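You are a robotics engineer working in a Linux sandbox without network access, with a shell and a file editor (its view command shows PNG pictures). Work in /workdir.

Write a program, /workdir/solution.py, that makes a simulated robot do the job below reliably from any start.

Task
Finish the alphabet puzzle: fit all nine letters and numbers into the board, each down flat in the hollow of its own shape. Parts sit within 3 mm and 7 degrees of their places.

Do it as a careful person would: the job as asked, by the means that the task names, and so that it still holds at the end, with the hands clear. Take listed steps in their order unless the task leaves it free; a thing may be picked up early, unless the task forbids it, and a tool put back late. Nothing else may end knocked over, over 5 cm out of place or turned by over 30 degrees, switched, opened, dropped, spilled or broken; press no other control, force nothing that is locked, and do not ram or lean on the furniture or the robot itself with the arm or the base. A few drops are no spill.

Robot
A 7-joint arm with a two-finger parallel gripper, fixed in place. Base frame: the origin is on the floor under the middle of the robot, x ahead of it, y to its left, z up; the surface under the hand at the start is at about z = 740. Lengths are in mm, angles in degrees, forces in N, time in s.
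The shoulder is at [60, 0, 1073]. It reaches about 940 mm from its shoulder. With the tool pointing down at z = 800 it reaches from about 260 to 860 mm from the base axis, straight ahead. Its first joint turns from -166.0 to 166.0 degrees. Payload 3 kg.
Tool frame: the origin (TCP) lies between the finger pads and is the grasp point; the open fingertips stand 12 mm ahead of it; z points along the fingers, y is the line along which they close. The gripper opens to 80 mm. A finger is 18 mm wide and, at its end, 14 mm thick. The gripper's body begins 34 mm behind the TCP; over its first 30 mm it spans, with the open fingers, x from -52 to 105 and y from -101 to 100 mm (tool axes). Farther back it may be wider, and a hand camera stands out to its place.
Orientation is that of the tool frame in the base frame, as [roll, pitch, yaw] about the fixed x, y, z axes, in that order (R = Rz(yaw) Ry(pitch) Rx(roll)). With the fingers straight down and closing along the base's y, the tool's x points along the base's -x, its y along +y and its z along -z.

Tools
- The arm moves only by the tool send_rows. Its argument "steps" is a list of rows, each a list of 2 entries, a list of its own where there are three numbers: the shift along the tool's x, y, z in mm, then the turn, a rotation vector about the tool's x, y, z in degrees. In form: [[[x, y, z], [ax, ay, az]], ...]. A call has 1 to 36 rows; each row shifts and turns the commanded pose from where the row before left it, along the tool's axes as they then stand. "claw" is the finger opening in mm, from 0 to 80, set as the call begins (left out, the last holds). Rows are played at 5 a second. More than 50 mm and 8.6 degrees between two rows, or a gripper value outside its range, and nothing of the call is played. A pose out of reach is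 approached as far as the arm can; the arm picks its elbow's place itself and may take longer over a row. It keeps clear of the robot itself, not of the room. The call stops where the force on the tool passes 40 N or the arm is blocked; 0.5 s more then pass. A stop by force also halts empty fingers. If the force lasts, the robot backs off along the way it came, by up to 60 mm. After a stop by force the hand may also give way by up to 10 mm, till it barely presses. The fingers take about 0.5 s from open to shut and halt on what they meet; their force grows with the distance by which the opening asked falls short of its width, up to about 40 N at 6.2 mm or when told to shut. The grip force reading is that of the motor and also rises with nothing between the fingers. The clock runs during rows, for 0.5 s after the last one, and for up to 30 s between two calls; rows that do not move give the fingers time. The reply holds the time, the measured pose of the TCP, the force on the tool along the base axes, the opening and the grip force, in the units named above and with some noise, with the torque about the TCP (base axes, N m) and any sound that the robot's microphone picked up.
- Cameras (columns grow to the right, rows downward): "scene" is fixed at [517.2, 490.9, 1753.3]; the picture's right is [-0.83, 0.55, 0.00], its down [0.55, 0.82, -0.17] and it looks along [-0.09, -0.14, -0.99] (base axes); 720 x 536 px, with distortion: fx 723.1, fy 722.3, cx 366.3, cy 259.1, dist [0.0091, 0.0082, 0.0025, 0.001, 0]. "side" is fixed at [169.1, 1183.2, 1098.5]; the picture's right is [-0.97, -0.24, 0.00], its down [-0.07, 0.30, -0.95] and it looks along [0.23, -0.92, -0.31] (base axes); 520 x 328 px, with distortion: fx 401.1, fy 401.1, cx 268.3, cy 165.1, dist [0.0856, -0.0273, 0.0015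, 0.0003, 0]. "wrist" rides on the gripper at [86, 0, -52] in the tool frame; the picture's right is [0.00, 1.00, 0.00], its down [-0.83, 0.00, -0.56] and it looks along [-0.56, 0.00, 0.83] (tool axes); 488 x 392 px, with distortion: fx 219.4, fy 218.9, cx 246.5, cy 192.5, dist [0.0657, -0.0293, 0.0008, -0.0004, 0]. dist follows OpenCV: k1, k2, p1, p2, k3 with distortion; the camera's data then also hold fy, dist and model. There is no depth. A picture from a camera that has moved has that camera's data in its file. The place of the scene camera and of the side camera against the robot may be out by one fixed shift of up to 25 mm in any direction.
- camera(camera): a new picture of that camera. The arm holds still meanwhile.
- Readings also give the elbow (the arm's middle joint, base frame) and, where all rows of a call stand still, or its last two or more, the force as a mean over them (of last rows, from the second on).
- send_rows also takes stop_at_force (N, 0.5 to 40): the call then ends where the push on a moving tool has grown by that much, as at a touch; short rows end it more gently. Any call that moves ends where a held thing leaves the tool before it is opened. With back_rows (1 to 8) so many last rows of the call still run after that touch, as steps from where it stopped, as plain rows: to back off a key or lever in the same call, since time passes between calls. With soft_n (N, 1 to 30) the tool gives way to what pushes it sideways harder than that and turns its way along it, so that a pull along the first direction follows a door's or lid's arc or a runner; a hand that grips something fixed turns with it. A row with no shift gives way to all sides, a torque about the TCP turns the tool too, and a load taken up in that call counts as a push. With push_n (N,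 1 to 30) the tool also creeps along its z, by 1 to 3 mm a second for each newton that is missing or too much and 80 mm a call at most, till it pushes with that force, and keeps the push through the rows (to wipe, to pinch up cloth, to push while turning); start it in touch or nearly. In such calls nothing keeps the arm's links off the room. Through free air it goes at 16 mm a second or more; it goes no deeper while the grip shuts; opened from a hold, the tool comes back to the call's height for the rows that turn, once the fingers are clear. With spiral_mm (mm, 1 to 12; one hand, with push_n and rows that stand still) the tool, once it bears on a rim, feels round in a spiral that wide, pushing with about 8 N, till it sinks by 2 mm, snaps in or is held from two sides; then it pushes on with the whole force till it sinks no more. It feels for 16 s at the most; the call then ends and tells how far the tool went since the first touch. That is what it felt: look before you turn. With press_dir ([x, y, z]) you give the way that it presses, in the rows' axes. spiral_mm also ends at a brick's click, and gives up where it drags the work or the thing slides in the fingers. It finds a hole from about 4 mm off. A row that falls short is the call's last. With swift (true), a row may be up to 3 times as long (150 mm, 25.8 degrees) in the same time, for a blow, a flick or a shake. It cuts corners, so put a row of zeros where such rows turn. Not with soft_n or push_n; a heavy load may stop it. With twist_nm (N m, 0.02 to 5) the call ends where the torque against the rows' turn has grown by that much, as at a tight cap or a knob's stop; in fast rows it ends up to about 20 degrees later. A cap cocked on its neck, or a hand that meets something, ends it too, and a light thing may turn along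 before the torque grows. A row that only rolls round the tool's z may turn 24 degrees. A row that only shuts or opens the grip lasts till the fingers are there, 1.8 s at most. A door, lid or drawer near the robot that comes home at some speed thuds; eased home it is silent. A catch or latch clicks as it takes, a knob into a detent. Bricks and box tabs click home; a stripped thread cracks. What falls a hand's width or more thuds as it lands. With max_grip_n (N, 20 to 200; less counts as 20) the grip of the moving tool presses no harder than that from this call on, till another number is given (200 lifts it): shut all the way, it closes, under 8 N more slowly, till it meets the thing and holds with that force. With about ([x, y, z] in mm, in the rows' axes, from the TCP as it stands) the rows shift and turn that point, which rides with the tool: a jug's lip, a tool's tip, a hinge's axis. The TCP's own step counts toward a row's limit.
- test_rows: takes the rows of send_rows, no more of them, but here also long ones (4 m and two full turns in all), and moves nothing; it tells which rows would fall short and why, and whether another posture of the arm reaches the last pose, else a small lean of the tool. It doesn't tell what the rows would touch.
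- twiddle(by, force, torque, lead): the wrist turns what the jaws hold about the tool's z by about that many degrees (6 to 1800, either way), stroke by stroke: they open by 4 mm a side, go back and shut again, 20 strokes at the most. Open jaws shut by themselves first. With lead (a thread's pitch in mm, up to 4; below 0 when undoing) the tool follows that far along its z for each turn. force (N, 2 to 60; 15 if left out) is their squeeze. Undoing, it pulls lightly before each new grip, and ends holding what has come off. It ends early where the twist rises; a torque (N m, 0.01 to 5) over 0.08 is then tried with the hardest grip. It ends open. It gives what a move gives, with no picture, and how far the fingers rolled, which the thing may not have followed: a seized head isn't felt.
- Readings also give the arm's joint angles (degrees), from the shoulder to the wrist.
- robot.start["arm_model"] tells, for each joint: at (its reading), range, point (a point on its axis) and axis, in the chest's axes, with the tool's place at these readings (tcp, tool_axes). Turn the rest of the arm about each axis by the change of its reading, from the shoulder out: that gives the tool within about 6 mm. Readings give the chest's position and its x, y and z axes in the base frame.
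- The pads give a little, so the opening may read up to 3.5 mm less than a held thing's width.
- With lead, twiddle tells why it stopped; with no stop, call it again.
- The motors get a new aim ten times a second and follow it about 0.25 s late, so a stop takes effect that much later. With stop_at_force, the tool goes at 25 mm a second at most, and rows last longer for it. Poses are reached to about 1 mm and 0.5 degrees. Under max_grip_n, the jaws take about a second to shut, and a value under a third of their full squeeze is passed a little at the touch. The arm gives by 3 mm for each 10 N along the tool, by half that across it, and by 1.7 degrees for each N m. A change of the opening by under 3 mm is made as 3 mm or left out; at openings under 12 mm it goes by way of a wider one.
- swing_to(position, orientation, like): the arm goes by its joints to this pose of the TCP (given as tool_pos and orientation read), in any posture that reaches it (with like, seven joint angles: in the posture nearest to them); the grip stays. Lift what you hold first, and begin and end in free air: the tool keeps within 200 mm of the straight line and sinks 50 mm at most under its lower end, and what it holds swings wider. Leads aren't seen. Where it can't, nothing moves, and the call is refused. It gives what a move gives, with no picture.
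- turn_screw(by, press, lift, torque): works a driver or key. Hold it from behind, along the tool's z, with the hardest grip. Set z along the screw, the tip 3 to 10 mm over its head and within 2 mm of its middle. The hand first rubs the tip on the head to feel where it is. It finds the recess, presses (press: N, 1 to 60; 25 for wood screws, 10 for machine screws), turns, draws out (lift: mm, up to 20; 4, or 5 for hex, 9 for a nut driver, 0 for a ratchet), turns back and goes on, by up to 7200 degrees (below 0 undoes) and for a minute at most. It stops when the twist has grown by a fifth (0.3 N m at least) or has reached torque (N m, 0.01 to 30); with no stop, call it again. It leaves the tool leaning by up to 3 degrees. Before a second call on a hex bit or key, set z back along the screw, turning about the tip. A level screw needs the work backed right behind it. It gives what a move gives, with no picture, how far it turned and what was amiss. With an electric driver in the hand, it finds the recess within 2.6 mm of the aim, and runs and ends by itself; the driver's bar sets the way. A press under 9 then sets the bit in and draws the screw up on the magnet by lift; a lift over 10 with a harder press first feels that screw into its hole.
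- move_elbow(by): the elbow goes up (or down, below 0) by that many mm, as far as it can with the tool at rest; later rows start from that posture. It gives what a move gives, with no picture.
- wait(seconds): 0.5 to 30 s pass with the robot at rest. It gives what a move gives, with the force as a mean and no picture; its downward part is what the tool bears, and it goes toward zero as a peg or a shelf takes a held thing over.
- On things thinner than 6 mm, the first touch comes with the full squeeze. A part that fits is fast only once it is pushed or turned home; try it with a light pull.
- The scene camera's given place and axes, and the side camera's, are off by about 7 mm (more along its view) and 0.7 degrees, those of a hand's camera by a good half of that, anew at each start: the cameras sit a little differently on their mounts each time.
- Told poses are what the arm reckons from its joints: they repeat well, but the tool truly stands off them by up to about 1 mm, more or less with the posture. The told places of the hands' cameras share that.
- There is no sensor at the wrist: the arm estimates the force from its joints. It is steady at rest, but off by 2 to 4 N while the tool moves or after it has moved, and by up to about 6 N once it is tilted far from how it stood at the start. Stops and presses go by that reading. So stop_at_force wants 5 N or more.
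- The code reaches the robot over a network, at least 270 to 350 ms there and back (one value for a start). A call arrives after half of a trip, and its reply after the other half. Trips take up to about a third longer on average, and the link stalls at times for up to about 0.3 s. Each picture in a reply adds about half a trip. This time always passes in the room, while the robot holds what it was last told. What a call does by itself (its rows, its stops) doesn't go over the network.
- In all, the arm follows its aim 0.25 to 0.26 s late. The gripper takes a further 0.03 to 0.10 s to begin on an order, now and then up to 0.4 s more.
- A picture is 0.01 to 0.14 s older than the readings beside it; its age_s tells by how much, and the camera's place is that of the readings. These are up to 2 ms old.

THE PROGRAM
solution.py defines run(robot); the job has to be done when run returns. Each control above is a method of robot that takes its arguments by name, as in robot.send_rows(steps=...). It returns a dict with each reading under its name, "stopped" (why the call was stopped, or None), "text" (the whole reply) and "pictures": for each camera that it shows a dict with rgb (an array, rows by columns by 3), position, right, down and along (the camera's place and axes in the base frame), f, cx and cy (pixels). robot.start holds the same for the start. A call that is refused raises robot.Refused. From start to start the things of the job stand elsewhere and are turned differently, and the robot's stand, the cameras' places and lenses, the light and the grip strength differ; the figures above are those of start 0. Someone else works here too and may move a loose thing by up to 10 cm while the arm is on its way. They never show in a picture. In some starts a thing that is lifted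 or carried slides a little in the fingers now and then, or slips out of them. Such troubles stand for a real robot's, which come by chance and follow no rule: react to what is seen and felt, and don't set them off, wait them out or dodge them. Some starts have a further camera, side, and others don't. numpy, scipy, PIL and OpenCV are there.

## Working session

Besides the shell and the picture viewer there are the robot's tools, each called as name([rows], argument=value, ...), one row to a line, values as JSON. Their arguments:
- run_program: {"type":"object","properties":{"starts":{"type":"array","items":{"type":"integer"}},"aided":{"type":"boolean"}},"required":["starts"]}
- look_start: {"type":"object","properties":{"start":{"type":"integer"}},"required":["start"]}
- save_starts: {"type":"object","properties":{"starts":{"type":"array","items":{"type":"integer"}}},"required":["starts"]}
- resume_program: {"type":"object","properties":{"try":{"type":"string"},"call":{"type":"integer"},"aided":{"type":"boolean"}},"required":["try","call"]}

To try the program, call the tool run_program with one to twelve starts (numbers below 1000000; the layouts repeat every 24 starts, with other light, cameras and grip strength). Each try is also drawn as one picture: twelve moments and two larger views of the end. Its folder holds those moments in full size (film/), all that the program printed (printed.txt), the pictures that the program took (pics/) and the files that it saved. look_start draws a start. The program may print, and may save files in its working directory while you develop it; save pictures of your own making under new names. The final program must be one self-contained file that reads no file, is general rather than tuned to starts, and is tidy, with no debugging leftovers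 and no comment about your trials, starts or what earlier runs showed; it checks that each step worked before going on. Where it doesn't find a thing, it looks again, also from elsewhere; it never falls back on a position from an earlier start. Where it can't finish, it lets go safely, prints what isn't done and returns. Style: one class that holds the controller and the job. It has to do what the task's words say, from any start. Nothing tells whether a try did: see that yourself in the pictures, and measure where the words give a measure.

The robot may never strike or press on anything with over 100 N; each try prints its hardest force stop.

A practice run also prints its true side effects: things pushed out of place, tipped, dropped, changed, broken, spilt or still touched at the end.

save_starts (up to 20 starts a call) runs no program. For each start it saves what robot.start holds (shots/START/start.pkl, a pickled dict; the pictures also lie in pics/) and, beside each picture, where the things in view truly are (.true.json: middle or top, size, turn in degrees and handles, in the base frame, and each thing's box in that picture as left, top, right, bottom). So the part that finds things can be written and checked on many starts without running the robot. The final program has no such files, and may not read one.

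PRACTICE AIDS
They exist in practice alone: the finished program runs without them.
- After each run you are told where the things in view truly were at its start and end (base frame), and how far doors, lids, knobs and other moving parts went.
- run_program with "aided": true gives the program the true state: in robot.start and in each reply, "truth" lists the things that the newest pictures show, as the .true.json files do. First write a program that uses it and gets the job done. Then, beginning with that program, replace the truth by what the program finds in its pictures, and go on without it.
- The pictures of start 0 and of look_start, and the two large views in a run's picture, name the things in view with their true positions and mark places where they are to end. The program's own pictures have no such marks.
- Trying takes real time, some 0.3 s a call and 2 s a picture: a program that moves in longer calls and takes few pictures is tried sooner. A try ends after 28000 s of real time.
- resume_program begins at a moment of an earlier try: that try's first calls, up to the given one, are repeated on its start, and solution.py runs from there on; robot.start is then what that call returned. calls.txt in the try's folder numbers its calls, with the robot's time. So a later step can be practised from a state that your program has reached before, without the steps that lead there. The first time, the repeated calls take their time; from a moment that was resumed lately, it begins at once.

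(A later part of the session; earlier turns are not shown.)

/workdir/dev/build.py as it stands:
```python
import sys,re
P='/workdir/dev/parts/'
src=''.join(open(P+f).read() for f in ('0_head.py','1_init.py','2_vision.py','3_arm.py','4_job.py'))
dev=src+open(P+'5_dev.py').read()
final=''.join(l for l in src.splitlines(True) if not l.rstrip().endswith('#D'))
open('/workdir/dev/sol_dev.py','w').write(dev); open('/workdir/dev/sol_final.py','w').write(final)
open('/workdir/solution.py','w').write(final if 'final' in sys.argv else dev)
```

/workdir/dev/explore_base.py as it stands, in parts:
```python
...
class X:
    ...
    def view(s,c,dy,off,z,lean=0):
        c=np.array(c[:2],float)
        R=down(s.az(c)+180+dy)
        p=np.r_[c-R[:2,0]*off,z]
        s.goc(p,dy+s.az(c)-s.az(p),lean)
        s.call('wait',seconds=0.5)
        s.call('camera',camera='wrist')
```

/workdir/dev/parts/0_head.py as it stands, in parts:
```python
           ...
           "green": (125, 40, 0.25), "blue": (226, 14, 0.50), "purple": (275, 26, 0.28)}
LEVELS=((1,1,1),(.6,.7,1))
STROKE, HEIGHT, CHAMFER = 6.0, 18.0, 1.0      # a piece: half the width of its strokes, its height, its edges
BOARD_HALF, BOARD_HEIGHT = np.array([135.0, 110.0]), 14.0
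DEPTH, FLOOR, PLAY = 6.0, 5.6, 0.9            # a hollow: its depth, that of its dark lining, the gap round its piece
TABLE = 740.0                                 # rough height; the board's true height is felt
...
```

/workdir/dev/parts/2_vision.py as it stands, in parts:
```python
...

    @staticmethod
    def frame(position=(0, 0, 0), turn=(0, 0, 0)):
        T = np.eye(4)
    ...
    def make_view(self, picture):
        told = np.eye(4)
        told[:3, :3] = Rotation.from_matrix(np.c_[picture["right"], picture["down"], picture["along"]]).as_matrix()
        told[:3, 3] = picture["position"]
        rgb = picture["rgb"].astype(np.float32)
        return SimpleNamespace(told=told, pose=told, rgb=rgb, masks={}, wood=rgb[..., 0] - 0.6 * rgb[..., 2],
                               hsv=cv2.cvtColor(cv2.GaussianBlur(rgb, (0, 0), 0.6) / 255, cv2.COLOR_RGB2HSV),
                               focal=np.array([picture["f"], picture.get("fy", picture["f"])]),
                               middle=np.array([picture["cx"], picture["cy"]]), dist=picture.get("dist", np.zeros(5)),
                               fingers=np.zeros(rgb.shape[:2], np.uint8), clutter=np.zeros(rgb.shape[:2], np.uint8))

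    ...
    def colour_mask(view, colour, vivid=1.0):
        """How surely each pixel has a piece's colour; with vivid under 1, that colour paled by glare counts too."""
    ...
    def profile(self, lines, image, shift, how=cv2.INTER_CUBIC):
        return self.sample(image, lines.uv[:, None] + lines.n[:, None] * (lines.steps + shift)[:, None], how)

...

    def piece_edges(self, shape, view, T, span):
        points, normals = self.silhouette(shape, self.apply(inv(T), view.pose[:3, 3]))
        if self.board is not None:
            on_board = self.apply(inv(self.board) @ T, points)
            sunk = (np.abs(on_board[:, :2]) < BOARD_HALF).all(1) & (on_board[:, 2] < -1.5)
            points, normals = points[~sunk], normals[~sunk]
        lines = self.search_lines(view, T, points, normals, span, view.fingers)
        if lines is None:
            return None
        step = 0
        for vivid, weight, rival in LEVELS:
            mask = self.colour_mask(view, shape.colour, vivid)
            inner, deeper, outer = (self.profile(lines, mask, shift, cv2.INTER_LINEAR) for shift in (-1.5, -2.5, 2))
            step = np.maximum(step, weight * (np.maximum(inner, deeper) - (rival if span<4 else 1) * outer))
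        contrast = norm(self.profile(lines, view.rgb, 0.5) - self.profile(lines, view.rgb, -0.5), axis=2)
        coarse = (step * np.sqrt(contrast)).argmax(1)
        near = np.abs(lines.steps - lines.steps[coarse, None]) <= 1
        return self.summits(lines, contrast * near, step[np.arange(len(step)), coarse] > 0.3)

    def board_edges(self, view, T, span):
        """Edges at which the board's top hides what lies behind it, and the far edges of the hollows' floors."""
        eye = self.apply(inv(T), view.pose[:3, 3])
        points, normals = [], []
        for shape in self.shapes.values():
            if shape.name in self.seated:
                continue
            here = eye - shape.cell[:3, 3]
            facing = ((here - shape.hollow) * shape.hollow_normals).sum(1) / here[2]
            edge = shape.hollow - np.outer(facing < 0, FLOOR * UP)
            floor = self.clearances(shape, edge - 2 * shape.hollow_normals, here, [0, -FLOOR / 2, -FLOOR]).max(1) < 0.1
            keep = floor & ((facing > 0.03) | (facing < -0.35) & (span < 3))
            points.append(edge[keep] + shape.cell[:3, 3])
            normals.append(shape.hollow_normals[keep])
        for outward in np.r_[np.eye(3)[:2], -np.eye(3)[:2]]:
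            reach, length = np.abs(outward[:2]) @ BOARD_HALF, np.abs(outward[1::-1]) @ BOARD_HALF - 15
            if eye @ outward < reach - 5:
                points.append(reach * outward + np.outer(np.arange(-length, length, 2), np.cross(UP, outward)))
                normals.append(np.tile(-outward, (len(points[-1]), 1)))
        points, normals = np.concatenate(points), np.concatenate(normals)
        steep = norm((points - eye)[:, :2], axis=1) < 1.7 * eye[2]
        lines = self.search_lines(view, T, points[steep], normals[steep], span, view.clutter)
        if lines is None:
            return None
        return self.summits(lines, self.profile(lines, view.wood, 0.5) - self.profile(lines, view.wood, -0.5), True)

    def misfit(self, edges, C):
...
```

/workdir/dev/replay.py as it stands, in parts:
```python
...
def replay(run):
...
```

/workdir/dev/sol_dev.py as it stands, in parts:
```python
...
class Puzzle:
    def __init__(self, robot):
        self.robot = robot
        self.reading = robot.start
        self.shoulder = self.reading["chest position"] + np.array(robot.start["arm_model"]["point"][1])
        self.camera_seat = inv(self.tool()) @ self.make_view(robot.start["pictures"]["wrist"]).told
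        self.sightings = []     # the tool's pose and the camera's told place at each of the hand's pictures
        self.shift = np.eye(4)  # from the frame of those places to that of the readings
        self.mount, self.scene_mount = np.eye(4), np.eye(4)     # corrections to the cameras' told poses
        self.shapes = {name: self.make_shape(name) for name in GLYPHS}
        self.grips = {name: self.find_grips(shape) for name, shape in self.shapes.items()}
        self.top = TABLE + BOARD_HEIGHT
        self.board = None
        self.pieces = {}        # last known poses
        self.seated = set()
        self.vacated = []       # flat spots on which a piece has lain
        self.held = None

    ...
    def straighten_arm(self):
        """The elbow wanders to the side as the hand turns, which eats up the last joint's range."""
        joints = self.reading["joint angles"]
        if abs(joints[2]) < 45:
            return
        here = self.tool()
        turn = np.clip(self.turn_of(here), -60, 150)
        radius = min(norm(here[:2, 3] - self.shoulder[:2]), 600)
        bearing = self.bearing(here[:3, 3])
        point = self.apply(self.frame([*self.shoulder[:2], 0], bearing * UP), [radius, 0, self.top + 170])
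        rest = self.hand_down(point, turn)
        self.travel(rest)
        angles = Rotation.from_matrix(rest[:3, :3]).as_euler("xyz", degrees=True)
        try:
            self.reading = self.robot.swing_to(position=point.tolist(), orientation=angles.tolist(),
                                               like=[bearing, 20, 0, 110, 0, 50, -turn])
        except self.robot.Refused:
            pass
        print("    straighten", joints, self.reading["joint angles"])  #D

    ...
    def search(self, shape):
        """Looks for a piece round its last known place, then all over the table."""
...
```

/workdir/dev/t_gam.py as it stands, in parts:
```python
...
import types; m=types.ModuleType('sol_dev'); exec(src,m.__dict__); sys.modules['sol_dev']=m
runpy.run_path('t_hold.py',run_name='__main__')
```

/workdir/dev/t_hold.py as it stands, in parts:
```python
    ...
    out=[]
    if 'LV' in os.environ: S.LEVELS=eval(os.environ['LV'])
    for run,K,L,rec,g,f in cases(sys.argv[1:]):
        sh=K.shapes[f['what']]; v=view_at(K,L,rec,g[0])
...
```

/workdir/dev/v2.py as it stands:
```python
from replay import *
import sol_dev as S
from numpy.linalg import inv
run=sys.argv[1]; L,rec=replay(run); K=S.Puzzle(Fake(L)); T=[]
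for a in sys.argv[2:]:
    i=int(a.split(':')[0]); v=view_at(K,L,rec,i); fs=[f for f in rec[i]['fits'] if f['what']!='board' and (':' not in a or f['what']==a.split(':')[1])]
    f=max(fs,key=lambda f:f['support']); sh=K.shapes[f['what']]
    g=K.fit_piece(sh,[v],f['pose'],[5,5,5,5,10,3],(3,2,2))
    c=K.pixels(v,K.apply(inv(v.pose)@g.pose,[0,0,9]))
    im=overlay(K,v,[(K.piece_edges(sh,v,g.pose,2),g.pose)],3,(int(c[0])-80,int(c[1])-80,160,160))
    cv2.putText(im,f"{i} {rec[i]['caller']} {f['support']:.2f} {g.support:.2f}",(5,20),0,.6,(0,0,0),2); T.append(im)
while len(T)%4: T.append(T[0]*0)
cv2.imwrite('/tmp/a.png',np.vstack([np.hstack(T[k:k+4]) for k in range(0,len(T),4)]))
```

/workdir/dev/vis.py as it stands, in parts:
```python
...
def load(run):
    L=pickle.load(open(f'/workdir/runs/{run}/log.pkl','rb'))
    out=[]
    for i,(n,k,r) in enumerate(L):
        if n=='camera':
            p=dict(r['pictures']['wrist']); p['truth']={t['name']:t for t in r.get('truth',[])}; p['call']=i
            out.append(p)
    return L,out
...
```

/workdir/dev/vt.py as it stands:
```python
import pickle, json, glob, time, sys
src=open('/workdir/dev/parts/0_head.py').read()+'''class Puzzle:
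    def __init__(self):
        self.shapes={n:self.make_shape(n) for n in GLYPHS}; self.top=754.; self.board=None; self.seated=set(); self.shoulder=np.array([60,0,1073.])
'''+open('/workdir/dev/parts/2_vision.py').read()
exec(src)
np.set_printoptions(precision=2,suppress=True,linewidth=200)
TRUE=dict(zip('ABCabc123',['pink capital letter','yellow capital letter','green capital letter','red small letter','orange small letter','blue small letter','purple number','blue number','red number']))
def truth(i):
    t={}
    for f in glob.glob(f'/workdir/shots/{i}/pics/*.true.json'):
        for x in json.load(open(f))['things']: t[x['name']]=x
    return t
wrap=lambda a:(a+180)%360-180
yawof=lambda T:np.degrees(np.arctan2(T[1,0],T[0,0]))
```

```bash
cd /workdir/dev; cat ba3.py; python - <<'E'
p='parts/2_vision.py'; s=open(p).read()
a=s.index('    @staticmethod\n    def summits'); b=s.index('    def piece_edges')
s=s[:a]+'''    def change(self, lines, image):
        return self.profile(lines, image, 0.5) - self.profile(lines, image, -0.5)

    def summits(self, lines, score, valid):
        """Moves each line's pixel to the steepest change of light near its best score; drops the lines that have none."""
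        rows, rough = np.arange(len(score)), score.argmax(1)
        change = norm(self.change(lines, lines.view.light), axis=2)
        best = (change * (np.abs(lines.steps - lines.steps[rough, None]) <= 1.5)).argmax(1).clip(1, len(lines.steps) - 2)
        a, b, c = (change[rows, best + k] for k in (-1, 0, 1))
        offset = lines.steps[best] + 0.25 * (a - c) / np.minimum(a - 2 * b + c, -1e-9)
        keep = valid[rows, rough] & (b >= a) & (b >= c)
        lines.points, lines.uv, lines.n = lines.points[keep], (lines.uv + lines.n * offset[:, None])[keep], lines.n[keep]
        return lines

'''+s[b:]
a=s.index('        step = 0\n        for vivid'); b=s.index('    def board_edges')
s=s[:a]+'''        step = 0
        for vivid, weight in ((1.0, 1.0), (0.6, 0.7), (0.2, 0.45)):
            mask = self.colour_mask(view, shape.colour, vivid)
            inner, deeper, outer = (self.profile(lines, mask, shift, cv2.INTER_LINEAR) for shift in (-1.5, -2.5, 2))
            step = np.maximum(step, weight * (np.maximum(inner, deeper) - outer * (vivid > 0.5 or span > 3)))
        contrast = norm(self.change(lines, view.rgb), axis=2)
        return self.summits(lines, step * np.sqrt(contrast), (step > 0.3) & (contrast > 3))

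'''+s[b:]
s=s.replace('''        return self.summits(lines, self.profile(lines, view.wood, 0.5) - self.profile(lines, view.wood, -0.5), True)
''','''        rise = self.change(lines, view.wood)
        return self.summits(lines, rise, rise > 4)
''')
s=s.replace("rgb=rgb, masks={}, wood=rgb[..., 0] - 0.6 * rgb[..., 2],\n","rgb=rgb, light=(rgb / 255) ** GAMMA,\n                               wood=rgb[..., 0] - 0.6 * rgb[..., 2], masks={},\n")
open(p,'w').write(s)
p='parts/0_head.py'; s=open(p).read()
s=s.replace('LEVELS=((1,1,1),(.6,.7,1))\n','GAMMA = 1.9                                   # from pixel values to light, in which blur leaves edges in place\n'); open(p,'w').write(s)
s=open('t_hold.py').read().replace("    if 'LV' in os.environ: S.LEVELS=eval(os.environ['LV'])\n","    if 'G' in os.environ: S.GAMMA=float(os.environ['G'])\n"); open('t_hold.py','w').write(s)
E
python build.py;R="008_start0 008_start5 008_start7 008_start10"
for g in 1.7 2.0; do G=$g python t_hold.py $R > /tmp/g$g.txt & done; wait; tail -n 1 /tmp/g1.7.txt; cat /tmp/g2.0.txt
```

```text
from replay import *
import sol_dev as S
from numpy.linalg import inv,norm
def adjust(run,show=True):
    L,rec=replay(run); K=S.Puzzle(Fake(L))
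    B0=[r['board'] for r in rec.values() if r['board'] is not None][0]; M0=list(rec.values())[-1]['mount']
    E=[]
    for i,r in rec.items():
        if r['camera']!='wrist' or r['caller'] in('approach','pick','put_down'): continue
        v=view_at(K,L,rec,i); v.pose=v.told@M0
        f=K.fit(K.board_edges,[v],B0,[3,3,2,.5,.5,1],(5,3,2,2))
        e=K.board_edges(v,f.pose,2)
        if f.support>.6 and len(e.points)>100: e.i=i; e.floor=e.points[:,2]<-1; e.border=(np.abs(e.points[:,:2])>S.BOARD_HALF-1).any(1); E.append(e)
    # parameters: mount 6, board 6, biases 3 (px: rim, floor mm, border), per picture 6
    n=15+6*len(E); x=np.zeros(n); sp=np.r_[3,3,3,1,1,1,5,5,.01,.1,.1,2,1,1,1,np.tile([.3,.3,.3,.05,.05,.05],len(E))]
    def res(e,p):
        C=inv(e.view.told@M0@K.frame(p[:3],p[3:6])@K.frame(p[15:18],p[18:]))@B0@K.frame(p[6:9],p[9:12])
        pts=e.points.copy(); pts[e.floor,2]-=p[13]
        return ((K.pixels(e.view,K.apply(C,pts))-e.uv)*e.n).sum(1)+p[12]*(~e.floor&~e.border)+p[14]*e.border
    for it in range(6):
        H=np.diag(sp**-2.);g=x/sp**2;R=[]
        for k,e in enumerate(E):
            idx=np.r_[0:15,15+6*k:21+6*k]; p=x[idx]; r=res(e,p); J=np.stack([(res(e,p+.01*d)-r)/.01 for d in np.eye(21)],1)
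            w=1/(1+(r/.4)**2)/.6**2; H[np.ix_(idx,idx)]+=J.T@(J*w[:,None]); g[idx]+=J.T@(w*r); R.append(r)
        x-=np.linalg.solve(H,g)
    if show:
        print('mount0',K.twist(M0),'change',x[:6],'in tool axes',K.twist(K.camera_seat@M0@K.frame(x[:3],x[3:6])@inv(M0)@inv(K.camera_seat)))
        print('board',x[6:12],'bias rim px, floor mm, border px',x[12:15],'mad',np.median(np.abs(np.concatenate(R))),'dev',x[15:].reshape(-1,6).std(0))
    B=B0@K.frame(x[6:9],x[9:12]); M=M0@K.frame(x[:3],x[3:6])
    poses={e.i:e.view.told@M@K.frame(x[15+6*k:18+6*k],x[18+6*k:21+6*k]) for k,e in enumerate(E)}
    return K,L,rec,B,M,poses,E
if __name__=='__main__':
    K,L,rec,B,M,poses,E=adjust(sys.argv[1])
    for e in E:
        r=rec[e.i]; tool=e.view.told@inv(K.camera_seat)
        d=K.twist(poses[e.i]@inv(e.view.told@M)@tool)-K.twist(tool); d=K.twist(inv(tool)@poses[e.i]@inv(M)@inv(K.camera_seat))
        out=f"{e.i} {r['caller'][:8]} n={len(e.points)} z={tool[2,3]:.0f} turn={K.turn_of(tool):.0f} dev {d}"
        if r['held']:
            sh=K.shapes[r['held']['name']]; v=view_at(K,L,rec,e.i); v.pose=poses[e.i]; K.board=B
            f=K.fit_piece(sh,[v],v.tool@r['held']['pose'],[5,5,5,5,10,3],(8,5,3,2,2))
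            if tool[2,3]<782: out+=f" {sh.name} {K.twist(inv(K.seat(sh))@f.pose)} {f.support:.2f}"
        print(out)
support [0.7  0.83 0.9  0.96] gap [0.23 0.35 0.53 0.92] free [0.34 0.48 0.57 1.2 ]
_start0  22 b 0.89 free 0.47 |  25 0.97 gap 0.67 rms 0.25 0.19 d 0.16 |  28 0.86 gap 0.77 rms 0.38 0.35 d 0.13
_start0  40 a 0.94 free 0.37 |  43 0.99 gap 0.28 rms 0.23 0.17 d 0.16 |  46 0.99 gap 0.38 rms 0.29 0.21 d 0.20
_start0  59 c 0.95 free 0.61 |  62 0.82 gap 1.64 rms 0.81 0.43 d 0.69 |  65 0.82 gap 1.68 rms 0.84 0.40 d 0.74
_start0  80 B 0.96 free 0.47 |  83 0.99 gap 0.76 rms 0.27 0.22 d 0.15 |  86 0.98 gap 0.73 rms 0.27 0.22 d 0.15
_start0 104 2 0.98 free 0.45 | 107 0.88 gap 0.18 rms 0.27 0.26 d 0.08 | 110 0.83 gap 0.45 rms 0.25 0.23 d 0.12
_start0 128 A 0.85 free 0.72 | 131 0.99 gap 0.14 rms 0.23 0.22 d 0.06 | 134 0.95 gap 0.29 rms 0.33 0.32 d 0.10
_start0 146 1 0.96 free 0.30 | 149 0.95 gap 0.46 rms 0.32 0.28 d 0.15 | 152 0.86 gap 1.11 rms 0.34 0.25 d 0.24
_start0 165 3 1.00 free 0.35 | 168 0.98 gap 0.19 rms 0.29 0.26 d 0.13 | 171 0.96 gap 0.43 rms 0.24 0.18 d 0.17
_start0 183 C 0.88 free 0.16 | 186 0.97 gap 0.17 rms 0.30 0.28 d 0.10 | 189 0.93 gap 0.25 rms 0.39 0.36 d 0.13
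_start5  22 b 0.97 free 0.09 |  25 0.98 gap 0.16 rms 0.27 0.27 d 0.00 |  28 0.93 gap 0.26 rms 0.37 0.35 d 0.13
_start5  42 a 0.99 free 0.15 |  45 1.00 gap 3.87 rms 1.47 0.18 d 1.46 |  48 0.96 gap 3.77 rms 1.47 0.32 d 1.43
_start5  60 c 0.92 free 0.47 |  63 0.85 gap 0.39 rms 0.35 0.34 d 0.08 |  66 0.82 gap 0.42 rms 0.43 0.41 d 0.15
_start5  79 B 0.99 free 0.42 |  82 1.00 gap 0.11 rms 0.22 0.19 d 0.10 |  85 0.99 gap 0.08 rms 0.20 0.19 d 0.07
_start5  99 2 0.96 free 0.17 | 102 0.84 gap 0.25 rms 0.27 0.26 d 0.09 | 105 0.85 gap 0.37 rms 0.31 0.27 d 0.15
_start5 119 A 0.98 free 0.49 | 122 1.00 gap 0.33 rms 0.23 0.21 d 0.09 | 125 0.97 gap 0.19 rms 0.27 0.26 d 0.06
_start5 137 1 0.94 free 0.43 | 140 0.99 gap 3.09 rms 1.22 0.26 d 1.20 | 143 0.93 gap 2.97 rms 1.24 0.35 d 1.19
_start5 155 3 0.92 free 0.84 | 158 1.00 gap 0.18 rms 0.24 0.18 d 0.16 | 161 0.98 gap 0.50 rms 0.31 0.21 d 0.23
_start5 176 C 0.97 free 0.35 | 179 0.93 gap 1.08 rms 0.60 0.31 d 0.51 | 182 0.88 gap 1.07 rms 0.66 0.37 d 0.55
_start7  22 b 0.97 free 0.29 |  25 0.97 gap 0.32 rms 0.24 0.22 d 0.09 |  28 0.92 gap 0.26 rms 0.35 0.34 d 0.06
_start7  46 a 0.97 free 0.49 |  49 1.00 gap 0.48 rms 0.22 0.19 d 0.10 |  52 0.91 gap 0.42 rms 0.41 0.38 d 0.17
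_start7  66 c 0.94 free 0.32 |  69 0.91 gap 0.34 rms 0.28 0.27 d 0.10 |  72 0.87 gap 0.33 rms 0.40 0.35 d 0.18
_start7  85 B 0.95 free 0.05 |  88 1.00 gap 0.11 rms 0.18 0.16 d 0.07 |  91 0.99 gap 0.18 rms 0.19 0.17 d 0.07
_start7 103 2 1.00 free 0.40 | 106 0.96 gap 3.50 rms 1.11 0.33 d 1.06 | 109 0.94 gap 4.23 rms 1.14 0.35 d 1.09
_start7 125 A 0.96 free 0.75 | 128 0.99 gap 0.19 rms 0.22 0.19 d 0.11 | 131 0.99 gap 0.13 rms 0.19 0.18 d 0.06
_start7 149 1 0.97 free 0.36 | 152 0.98 gap 0.52 rms 0.28 0.25 d 0.12 | 155 0.98 gap 0.64 rms 0.31 0.27 d 0.14
_start7 168 3 0.89 free 0.38 | 171 1.00 gap 0.51 rms 0.33 0.17 d 0.28 | 174 0.99 gap 0.66 rms 0.43 0.18 d 0.38
_start7 190 C 0.80 free 0.29 | 193 0.98 gap 0.26 rms 0.23 0.21 d 0.10 | 196 0.95 gap 0.30 rms 0.34 0.32 d 0.11
start10  22 b 0.99 free 0.51 |  25 0.95 gap 0.22 rms 0.31 0.29 d 0.10 |  28 0.95 gap 0.23 rms 0.27 0.25 d 0.10
start10  56 a 0.99 free 0.64 |  59 0.98 gap 0.25 rms 0.21 0.19 d 0.10 |  62 0.91 gap 0.40 rms 0.35 0.31 d 0.17
start10  80 c 0.96 free 0.13 |  83 0.84 gap 0.54 rms 0.34 0.26 d 0.22 |  86 0.89 gap 0.23 rms 0.48 0.45 d 0.18
start10  98 B 0.90 free 0.12 | 101 0.99 gap 0.79 rms 0.37 0.23 d 0.29 | 104 0.90 gap 0.62 rms 0.37 0.28 d 0.25
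start10 120 2 0.88 free 0.15 | 123 0.90 gap 0.49 rms 0.31 0.23 d 0.21 | 126 0.82 gap 0.35 rms 0.44 0.34 d 0.27
start10 148 1 0.95 free 0.35 | 151 0.88 gap 0.42 rms 0.28 0.26 d 0.10 | 154 0.94 gap 0.64 rms 0.38 0.33 d 0.19
start10 171 3 0.98 free 0.59 | 174 1.00 gap 0.24 rms 0.17 0.14 d 0.11 | 177 0.94 gap 0.56 rms 0.27 0.26 d 0.07
start10 190 C 0.93 free 0.39 | 193 0.91 gap 4.52 rms 1.37 0.33 d 1.33 | 196 0.80 gap 4.60 rms 1.39 0.35 d 1.34
start10 221 b 0.96 free 1.05 | 224 0.99 gap 0.51 rms 0.39 0.17 d 0.35 | 227 0.70 gap 7.33 rms 1.14 0.51 d 1.02
support [0.7  0.82 0.9  0.95] gap [0.25 0.42 0.63 0.79] free [0.29 0.38 0.49 1.05]
```

```bash
cd /workdir/dev; sed -i 's/v=view_at(K,L,rec,i); v.pose=v.told@M0/v=view_at(K,L,rec,i); v.told=SH@v.told; v.pose=v.told@M0/; s/    E=\[\]$/    E=[]; view_at(K,L,rec,max(rec)); SH=K.shift.copy()/' ba3.py; for r in 008_start0 008_start5; do python ba3.py $r > /tmp/b_$r.txt & done; wait; python ba3.py 008_start7 > /tmp/b_008_start7.txt; head -n 2 /tmp/b_008*; tail -n +3 /tmp/b_008_start7.txt
```

```text
==> /tmp/b_008_start0.txt <==
mount0 [-0.17 -0.96 -1.46 -0.18 -0.53  0.26] change [-0.15 -0.23  0.07 -0.01  0.04 -0.04] in tool axes [ 0.14 -0.05  0.17 -0.01 -0.01 -0.06]
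board [ 0.01  0.03 -0.   -0.02 -0.02  0.05] bias rim px, floor mm, border px [ 0.24 -0.1   0.07] mad 0.12239600950941265 dev [0.13 0.12 0.2  0.02 0.02 0.02]

==> /tmp/b_008_start5.txt <==
mount0 [ 2.64  0.17  5.09  0.32 -0.32  0.17] change [-0.34  0.12 -0.09  0.06  0.06 -0.05] in tool axes [ 0.   -0.21 -0.06 -0.02  0.06 -0.08]
board [ 0.25 -0.18  0.    0.02  0.02  0.08] bias rim px, floor mm, border px [ 0.22 -0.11  0.05] mad 0.10830123538461543 dev [0.14 0.17 0.21 0.02 0.02 0.02]

==> /tmp/b_008_start7.txt <==
mount0 [-2.03 -0.83 -3.99 -0.07 -0.2   0.33] change [-0.35 -0.08  0.07  0.02  0.05 -0.03] in tool axes [ 0.06 -0.25  0.13 -0.02  0.02 -0.05]
board [ 0.13 -0.05  0.   -0.03  0.03  0.05] bias rim px, floor mm, border px [ 0.23 -0.11  0.09] mad 0.10812361007680629 dev [0.1  0.14 0.15 0.02 0.02 0.02]
3 first_si n=1374 z=923 turn=0 dev [-0.15  0.1  -0.12  0.01 -0.02 -0.02]
5 calibrat n=1609 z=875 turn=-89 dev [-0.18  0.22 -0.29 -0.01 -0.01 -0.01]
7 calibrat n=1684 z=873 turn=11 dev [-0.14  0.06 -0.16  0.02 -0.05 -0.01]
9 calibrat n=1507 z=874 turn=180 dev [ 0.15  0.28 -0.05 -0.   -0.07 -0.  ]
11 calibrat n=1542 z=874 turn=100 dev [ 0.08  0.09  0.11  0.01  0.02 -0.02]
25 insert n=942 z=802 turn=179 dev [-0.12 -0.02  0.12 -0.02  0.01 -0.  ]
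28 insert n=517 z=780 turn=179 dev [-0.07 -0.12  0.05 -0.02  0.01  0.01] b [-0.4   0.59  9.51  0.11 -0.09 -0.09] 0.91
31 insert n=518 z=779 turn=179 dev [-0.09 -0.16  0.06 -0.01  0.01  0.01] b [-0.53  0.55  9.21  0.62  0.08 -0.23] 0.89
34 insert n=529 z=779 turn=179 dev [ 0.04 -0.13  0.14 -0.01  0.01 -0.02] b [-0.14  0.14  8.9   0.4   0.45 -0.11] 0.89
36 insert n=326 z=770 turn=179 dev [ 0.15 -0.08  0.18  0.01  0.03 -0.  ] b [-0.13  2.21  0.49 -2.18  0.55  0.24] 0.84
39 transfer n=883 z=797 turn=179 dev [-0.13  0.06  0.13 -0.01  0.01 -0.02]
49 insert n=529 z=801 turn=-7 dev [ 0.02  0.04 -0.31 -0.01 -0.02  0.01]
52 insert n=286 z=779 turn=-8 dev [ 0.18 -0.11 -0.24  0.01  0.01  0.04] a [ 0.08 -0.39  9.7  -0.26  0.5   0.62] 0.92
54 insert n=173 z=770 turn=-7 dev [ 0.11 -0.15 -0.17  0.    0.    0.02] a [ 0.2  -0.1  -0.15  1.17  0.05  0.91] 0.91
57 transfer n=446 z=796 turn=-7 dev [ 0.06  0.   -0.17  0.    0.03 -0.01]
69 insert n=999 z=802 turn=83 dev [-0.11 -0.01  0.17  0.02  0.02  0.02]
72 insert n=353 z=778 turn=88 dev [ 0.06  0.03  0.25 -0.02 -0.01  0.01] c [0.22 0.05 8.04 0.16 0.21 0.23] 0.87
75 insert n=230 z=770 turn=88 dev [ 0.02  0.11  0.37 -0.01  0.01  0.01] c [ 0.19  0.12  0.16  0.29  0.68 -0.12] 0.88
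78 transfer n=489 z=795 turn=88 dev [ 0.23 -0.08  0.15  0.01 -0.01  0.01]
88 insert n=601 z=803 turn=0 dev [-0.2   0.03  0.01  0.05 -0.01  0.01]
91 insert n=310 z=778 turn=0 dev [ 0.1   0.01 -0.    0.02  0.   -0.  ] B [-0.58 -0.22  9.06 -0.27  0.19  0.36] 0.99
93 insert n=151 z=770 turn=0 dev [-0.06 -0.06  0.11  0.02 -0.   -0.01] B [-0.95  1.76 -0.54  0.22  0.04 -0.25] 0.82
96 transfer n=454 z=795 turn=0 dev [-0.06 -0.    0.   -0.   -0.02 -0.01]
106 insert n=647 z=822 turn=-1 dev [ 0.15 -0.13 -0.11 -0.    0.01  0.02]
128 insert n=287 z=820 turn=16 dev [ 0.04 -0.02 -0.01 -0.01  0.01  0.  ]
142 transfer n=129 z=796 turn=17 dev [ 0.   -0.05 -0.07 -0.   -0.01 -0.01]
152 insert n=239 z=802 turn=-58 dev [-0.19  0.04 -0.18 -0.02  0.01 -0.02]
171 insert n=272 z=801 turn=21 dev [ 0.22 -0.15  0.17  0.01  0.02  0.03]
193 insert n=226 z=803 turn=57 dev [-0.25 -0.02 -0.01 -0.   -0.    0.02]
212 inspect n=170 z=864 turn=95 dev [-0.1   0.06  0.09  0.01  0.   -0.03]
214 inspect n=170 z=864 turn=-95 dev [ 0.22  0.14 -0.18 -0.01 -0.   -0.  ]
```

```bash
cd /workdir/dev; sed -i 's/DEPTH, FLOOR, PLAY = 6.0, 5.6, 0.9 /DEPTH, FLOOR, PLAY = 6.0, 5.6, 1.0 /' parts/0_head.py; python build.py; for r in 008_start0 008_start5; do python ba3.py $r > /tmp/b_$r.txt & done; wait; head -n 2 /tmp/b_008_start[05].txt; grep -n -A32 "piece b 2" ../runs/008_start10/printed.txt | cut -c1-150; python v2.py 008_start10 216 218 221 224 227 233 238 247; python - <<'E'
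from replay import *
L,rec=replay('008_start10')
for i in (45,51,216,218,221,224,227,233,238):
    print(i,[t for t in L[i][2]['truth'] if 'orange' in t['name']])
E
```

```text
==> /tmp/b_008_start0.txt <==
mount0 [-0.17 -0.96 -1.46 -0.18 -0.53  0.26] change [-0.16 -0.23  0.07 -0.02  0.04 -0.04] in tool axes [ 0.14 -0.06  0.16 -0.01 -0.02 -0.06]
board [ 0.01  0.03 -0.   -0.02 -0.02  0.04] bias rim px, floor mm, border px [0.1  0.07 0.06] mad 0.1069432107204194 dev [0.13 0.12 0.19 0.01 0.02 0.02]

==> /tmp/b_008_start5.txt <==
mount0 [ 2.64  0.17  5.09  0.32 -0.32  0.17] change [-0.35  0.12 -0.1   0.06  0.06 -0.05] in tool axes [ 0.   -0.22 -0.07 -0.03  0.06 -0.08]
board [ 0.24 -0.17  0.    0.02  0.02  0.08] bias rim px, floor mm, border px [0.09 0.05 0.04] mad 0.09551424894215313 dev [0.15 0.17 0.21 0.02 0.02 0.01]
245:  piece b 2 t 372.6 [47.0, 59.8, 9.9, 63.8, -25.5, 79.7, -28.8]
246-    [pic 204]
247-    locate False ['0.85'] [406.02 532.12 748.62   0.     0.   -47.88]
248-    locate True ['0.88'] [407.57 531.37 749.19   0.56  -8.76 -48.91]
249-    plan True (0, array([-17., -14.]), np.float64(26.1), np.float64(-1.3), np.float64(39.0), array([-0., -8.]), array([542., 548.]))
250-    [pic 206]
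251-    two views [-1.75 -0.38 -0.95 -3.95  7.54  1.05] 0.86
252-    [pic 208]
253-    locate False ['0.86'] [408.57 531.   749.17   1.74 -13.59 -49.5 ]
254-    plan True (0, array([-18., -14.]), np.float64(26.1), np.float64(-1.3), np.float64(39.0), array([-0., -8.]), array([538., 548.]))
255-    [pic 210]
256-    two views [-2.74 -0.49 -1.07 -6.91 11.34  1.58] 0.90
257-    [pic 212]
258-    locate False ['0.92'] [408.76 531.54 747.53   2.96 -10.54 -48.77]
259-    plan True (0, array([-17., -14.]), np.float64(26.7), np.float64(-1.3), np.float64(39.0), array([-0., -8.]), array([535., 548.]))
260-    [pic 214]
261-    two views [-2.01 -0.88  0.41 -6.78  8.17  0.87] 0.89
262-    [pic 216]
263-    locate False ['0.88'] [406.82 532.78 747.16   0.     0.   -47.97]
264-    plan True (0, array([-15., -14.]), np.float64(26.8), np.float64(-1.3), np.float64(39.0), array([-0., -8.]), array([549., 548.]))
265-    [pic 218]
266-    two views [-0.   -0.26  0.4   0.    0.   -0.02] 0.92
267-    at grasp [-0.34 -0.26  0.06  0.1   0.   -0.09]
268-    closed 38.0 38.99416576940813 32.7
269-    [pic 221]
270-    in hand [-0.25  0.23 -0.01 -0.06 -0.04 -0.4 ] 0.96 free [-0.02  0.41 -0.2   0.16 -0.34 -0.16] 0.93
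271-    [pic 224]
272-    hold change [ 0.09  0.64 -0.44  0.19  0.15  0.68] 1.00 gap 1.05 38.0
273-    board change [-1.22  0.12  0.03 -0.   -0.01 -0.15] 0.96
274-    [pic 227]
275-    hold change [ 1.26 -4.96  1.6   2.91 -0.81  0.45] 0.71 gap 6.66 38.0
276-    board at hover [ 0.2   0.34  0.12 -0.   -0.   -0.05] 1.00
277-    settle [ 0.81 -4.37  1.24  2.81 -0.74  0.56]
45 [{'name': 'orange small letter', 'centre': [407.0, 535.0, 763.0], 'size': [39.0, 54.0, 18.0], 'yaw': -45.0, 'tilt': 4, 'foot_top_z': [752.0, 775.0]}]
51 [{'name': 'orange small letter', 'centre': [408.0, 533.0, 757.0], 'size': [39.0, 54.0, 18.0], 'yaw': -48.0, 'tilt': 0, 'foot_top_z': [748.0, 766.0]}]
216 [{'name': 'orange small letter', 'centre': [408.0, 533.0, 757.0], 'size': [39.0, 54.0, 18.0], 'yaw': -48.0, 'tilt': 0, 'foot_top_z': [748.0, 766.0]}]
218 [{'name': 'orange small letter', 'centre': [408.0, 533.0, 757.0], 'size': [39.0, 54.0, 18.0], 'yaw': -48.0, 'tilt': 0, 'foot_top_z': [748.0, 766.0]}]
221 [{'name': 'orange small letter', 'centre': [408.0, 533.0, 757.0], 'size': [39.0, 54.0, 18.0], 'yaw': -48.0, 'tilt': 0, 'foot_top_z': [748.0, 766.0]}]
224 [{'name': 'orange small letter', 'centre': [455.0, 574.0, 789.0], 'size': [39.0, 54.0, 18.0], 'yaw': -47.0, 'tilt': 0, 'foot_top_z': [780.0, 798.0]}]
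227 [{'name': 'orange small letter', 'centre': [408.0, 533.0, 765.0], 'size': [39.0, 54.0, 18.0], 'yaw': -47.0, 'tilt': 0, 'foot_top_z': [756.0, 775.0]}]
233 [{'name': 'orange small letter', 'centre': [411.0, 537.0, 764.0], 'size': [39.0, 54.0, 18.0], 'yaw': -48.0, 'tilt': 2, 'foot_top_z': [753.0, 774.0]}]
238 [{'name': 'orange small letter', 'centre': [413.0, 538.0, 763.0], 'size': [39.0, 54.0, 18.0], 'yaw': -48.0, 'tilt': 2, 'foot_top_z': [753.0, 773.0]}]
```

View /tmp/a.png

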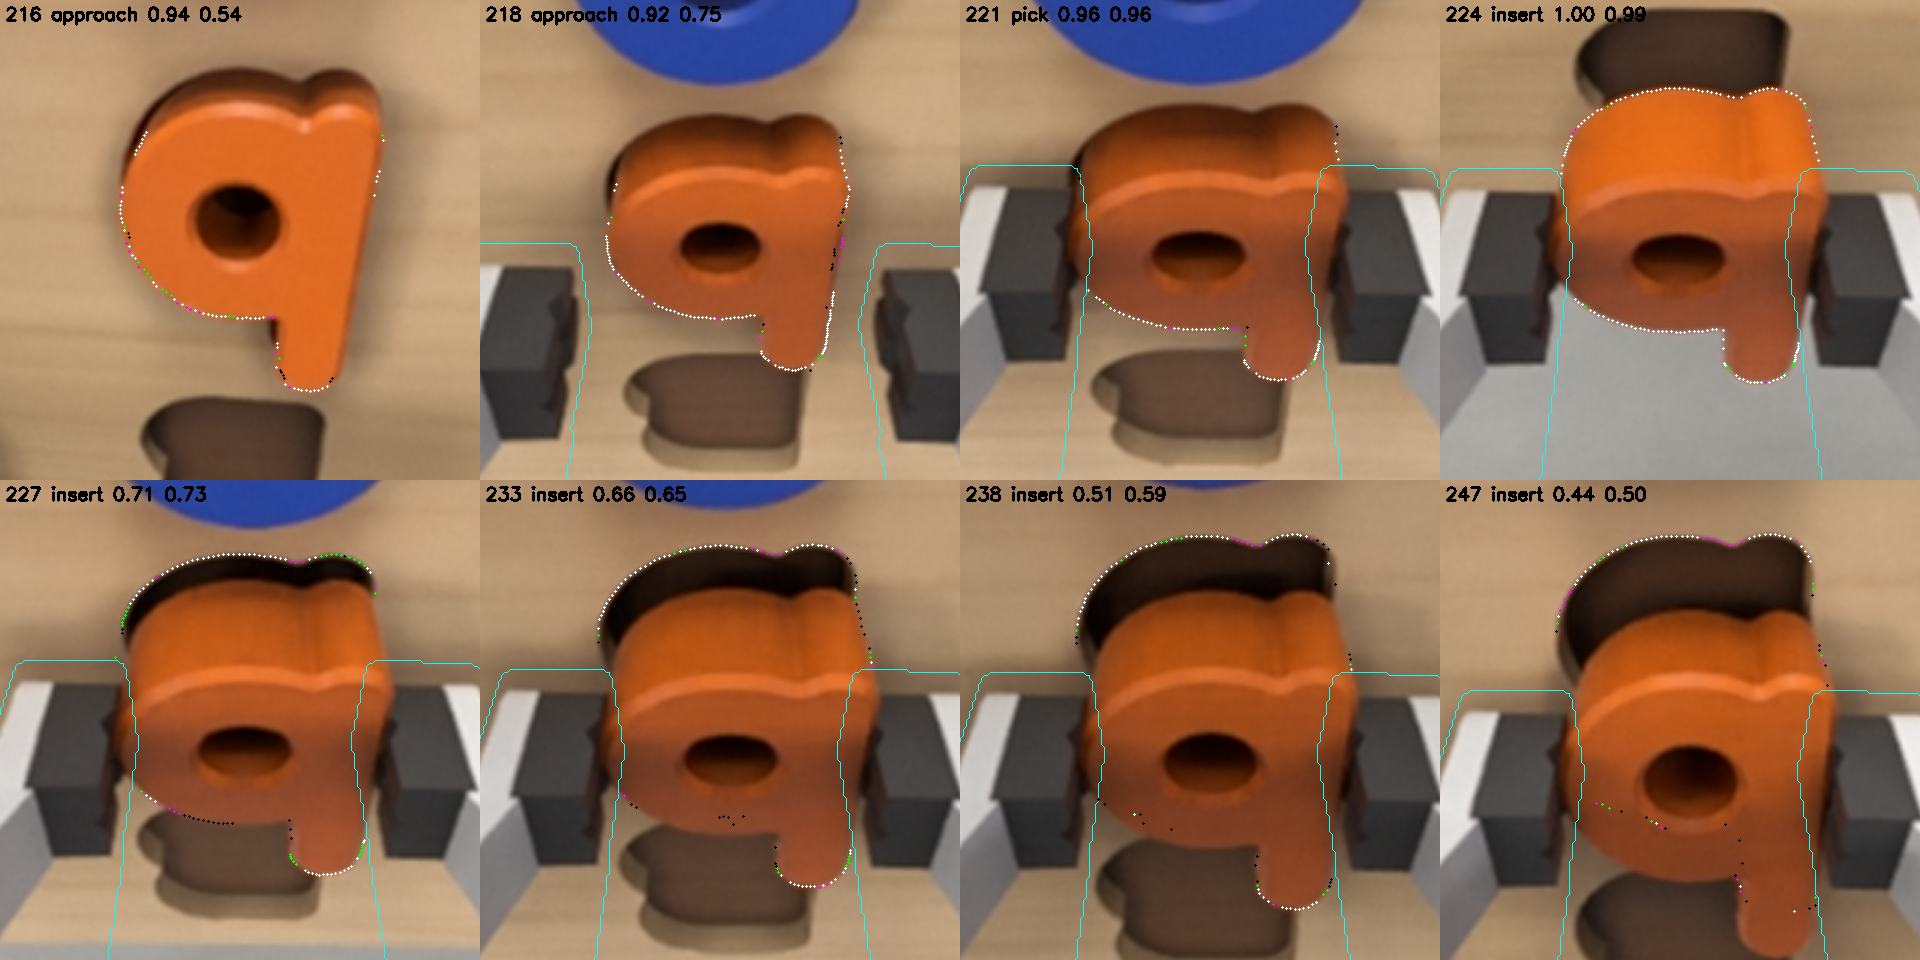

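```bash
cd /workdir/dev; cat > an_settle.py <<'E'
import re,sys,glob,numpy as np
np.set_printoptions(precision=2,suppress=True,linewidth=200)
P=[];Q=[];n=[]
for f in sum((glob.glob(f'/workdir/runs/{a}*/printed.txt') for a in sys.argv[1:]),[]):
    last=None;c=0
    for l in open(f):
        m=re.search(r'\[([^\]]*)\]',l)
        if 'settle' in l:
            v=np.array(m.group(1).split(),float); c+=1
            if last is not None and np.abs(last[:3]).max()<1.4: P.append((last,v))
            last=v
        elif 'INSERT' in l:
            v=np.array(m.group(1).split(),float)
            if last is not None: Q.append((last,v)); n.append(c)
            last=None;c=0
P=np.array(P);Q=np.array(Q)
for k in (0,1,2,5):
    a,b=P[:,0,k],P[:,1,k]; s=(a@b)/(a@a); print(k,'next/prev %.2f'%s,'resid %.2f'%np.std(b-s*a),'prev sd %.2f'%a.std())
print(len(P),'settles per insert',np.mean(n)); d=Q[:,1]-Q[:,0]; print('descent drift mean',d.mean(0),'sd',d.std(0)); print('insert',Q[:,1].mean(0),Q[:,1].std(0))
E
python an_settle.py 008_start0 008_start5 008_start7; grep -h "settle\|INSERT\|  piece" ../runs/008_start0/printed.txt | cut -c1-90
```

```text
0 next/prev -0.53 resid 0.30 prev sd 0.39
1 next/prev -0.64 resid 0.30 prev sd 0.54
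2 next/prev -0.37 resid 0.34 prev sd 0.46
5 next/prev -0.32 resid 0.17 prev sd 0.19
47 settles per insert 2.5161290322580645
descent drift mean [ 0.04  0.26  0.46 -0.03  0.05  0.03] sd [0.36 0.32 1.49 0.21 0.29 0.26]
insert [ 0.05  0.24  0.45 -0.03  0.01  0.04] [0.28 0.28 1.5  0.13 0.18 0.15]
  piece b 1 t 34.4 [15.1, 32.5, 27.3, 123.1, -28.8, 30.5, -80.2]
    settle [-0.21  0.02  0.11  0.31  0.05  0.35]
    INSERT 0 [ 0.19  0.14 -0.15 -0.09 -0.05 -0.15] [0.6, 0.5, 3.8]
  piece a 1 t 65.2 [6.6, 42.5, 41.6, 115.5, -45.0, 39.6, -150.1]
    settle [ 0.54  0.04  0.6   0.04 -0.3  -0.18]
    settle [-0.14  0.13 -0.2   0.04  0.2  -0.17]
    INSERT 0 [-0.29  0.63 -0.3  -0.16 -0.1   0.23] [-2.4, -1.1, 4.6]
  piece c 1 t 98.7 [46.8, 34.4, 9.5, 115.0, -10.5, 31.2, 15.6]
    settle [0.01 0.81 0.25 0.18 0.15 0.  ]
    settle [ 0.2  -0.46 -0.05 -0.35  0.07  0.01]
    settle [-0.66 -0.32  0.02  0.28 -0.28  0.  ]
    settle [ 0.1   0.4  -0.25 -0.35  0.07  0.01]
    INSERT 0 [0.42 0.65 0.05 0.18 0.15 0.  ] [-0.3, 0.8, 1.3]
  piece B 1 t 133.9 [15.5, 36.8, 24.0, 114.3, -24.7, 33.9, -68.3]
    settle [-0.06  0.88  0.6  -0.03 -0.09 -0.01]
    settle [ 0.22 -0.9   0.4  -0.03 -0.09 -0.01]
    settle [ 0.14  0.52 -0.5  -0.03 -0.09 -0.01]
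    settle [ 0.4  -0.42 -0.2  -0.04  0.41 -0.01]
    settle [-0.64  0.48 -0.4  -0.03 -0.09 -0.01]
    settle [ 0.16 -0.68  0.6  -0.03 -0.09 -0.01]
    INSERT 0 [-0.35  0.75  0.2  -0.03 -0.09 -0.01] [-0.1, 0.2, 0.2]
  piece 2 1 t 173.8 [39.1, 41.2, 9.9, 101.6, -10.9, 38.4, 7.3]
    settle [-0.47 -0.02 -0.45  0.11  0.08 -0.23]
    settle [0.7  0.18 0.13 0.2  0.04 0.27]
    settle [-0.44 -0.83 -0.31 -0.16 -0.   -0.03]
    settle [ 0.55  0.62 -0.21 -0.16 -0.   -0.03]
    settle [-0.58  0.07 -0.39  0.33  0.08 -0.03]
    settle [ 0.71 -0.45  0.29 -0.16 -0.   -0.03]
    INSERT 0 [ 0.23 -0.22  0.09 -0.16 -0.   -0.03] [-1.2, 0.0, 1.5]
  piece A 1 t 213.3 [42.2, 26.4, 5.7, 129.2, -6.2, 24.9, 32.9]
    settle [ 0.24 -0.2   0.11  0.28 -0.38  0.01]
    INSERT 0 [-0.18  0.2  -0.58 -0.18  0.05  0.01] [-2.7, -1.0, 6.5]
  piece 1 1 t 241.6 [49.1, 41.2, 7.0, 101.5, -7.7, 37.7, 36.8]
    settle [-0.31  0.59  0.04 -0.02 -0.13 -0.2 ]
    settle [ 0.18 -0.14 -0.06 -0.02 -0.13  0.3 ]
    INSERT 0 [ 0.18 -0.2  -0.36  0.02  0.15 -0.1 ] [-1.6, -0.9, 3.1]
  piece 3 1 t 271.1 [55.5, 25.9, 2.0, 130.5, -2.3, 23.7, 65.9]
    settle [ 0.22  0.28 -0.31  0.16  0.28  0.07]
    INSERT 0 [ 0.02  0.55 -0.13 -0.31 -0.27  0.06] [-0.5, 0.2, 0.2]
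  piece C 1 t 299.0 [23.2, 25.2, 14.0, 132.7, -15.4, 23.3, -12.3]
    settle [-0.12  0.15  0.31 -0.05 -0.2  -0.11]
    INSERT 0 [-0.28  0.63 -0.48  0.1   0.28 -0.11] [-1.2, -0.5, 3.7]
```

```bash
cd /workdir/dev; python - <<'E'
from replay import *
import glob
L,rec=replay('008_start7'); print(L[0][2]['arm_model'])
for f in sorted(glob.glob('/workdir/runs/008*/log.pkl')):
    L=pickle.load(open(f,'rb')); J=np.array([r['joint angles'] for n,k,r in L if 'joint angles' in r]); print(f,J.min(0),J.max(0))
E
cat t_plan.py
```

```text
{'at': [24.48, -18.24, 0.52, 137.4, 0.17, 60.87, 24.87], 'range': [[-164.0, 164.0], [-99.0, 99.0], [-164.0, 164.0], [6.0, 174.0], [-164.0, 164.0], [-33.0, 179.0], [-209.0, 119.0]], 'point': [[60.0, 0.0, 0.0], [60.0, 0.0, 0.0], [-30.0, -41.0, 300.1], [41.0, -7.8, 325.9], [381.6, 150.4, 210.8], [381.6, 150.4, 210.8], [461.3, 187.4, 103.8]], 'axis': [[0.0, 0.0, 1.0], [-0.4144, 0.9101, 0.0], [-0.2848, -0.1297, 0.9498], [-0.4222, 0.9065, -0.0028], [0.7922, 0.3674, -0.4874], [-0.4208, 0.9071, -0.0002], [-0.0004, -0.0004, -1.0]], 'slides': [False, False, False, False, False, False, False], 'tcp': [461.3, 187.4, 3.8], 'tool_axes': [[-1.0, -0.0003, 0.0004], [-0.0003, 1.0, -0.0004], [-0.0004, -0.0004, -1.0]]}
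/workdir/runs/008_start0/log.pkl [   0.6  -26.8   -1.7   48.1  -47.5   20.3 -155.8] [ 59.1  74.   46.8 156.2   1.9  67.2  96.8]
/workdir/runs/008_start10/log.pkl [  -6.9  -16.6   -3.    48.9  -61.8   22.9 -156.2] [ 70.2  77.6  46.8 143.4   3.2  82.   89.1]
/workdir/runs/008_start5/log.pkl [   4.6  -10.7   -2.5   44.6  -56.    19.2 -176.3] [ 62.4  83.4  45.7 138.8   2.6  77.   94.6]
/workdir/runs/008_start7/log.pkl [   5.9  -18.2   -4.8   45.4  -46.5   -2.5 -159. ] [ 58.3  78.1  43.  137.4   3.8  68.3  93.2]
import time, types
from vt import truth, TRUE, pickle
from sol_dev import *
s=pickle.load(open('/workdir/shots/0/start.pkl','rb'))
t0=time.time(); K=Puzzle(types.SimpleNamespace(start=s)); print(time.time()-t0)
print(K.twist(K.camera_seat))
for n,g in K.grips.items():
    print(n,len(g)//2,' '.join('%d:%.0f/%.1f'%(np.degrees(np.arctan2(x.pose[1,0],x.pose[0,0]))%180+.1,x.width,x.cost) for x in g[::2]))
for i in range(24):
    t=truth(i); K.reading=pickle.load(open(f'/workdir/shots/{i}/start.pkl','rb'))
    b=t['puzzle board']; K.board=K.frame([*b['centre'][:2],754],[0,0,b['yaw']])
    K.pieces={n:K.frame([*t[TRUE[n]]['centre'][:2],744],[0,0,t[TRUE[n]]['yaw']]) for n in K.shapes}; K.vacated=[]
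    out='';t0=time.time()
    for n,sh in K.shapes.items():
        try:
            p=K.plan(sh); pre=''
            if not p.direct:
                K.pieces[n]=p.goal; pre='STAGE%d>'%p.info[0]; p=K.plan(sh)
            out+=f" {n}:{pre}{p.info[0]}/{p.info[2]:.0f}/{p.info[3]}"
        except RuntimeError as e: out+=f" {n}:NONE"
        K.vacated.append(K.pieces[n][:3,3]); K.pieces[n]=K.seat(sh)
    print(i,out,'%.1f'%(time.time()-t0))
```

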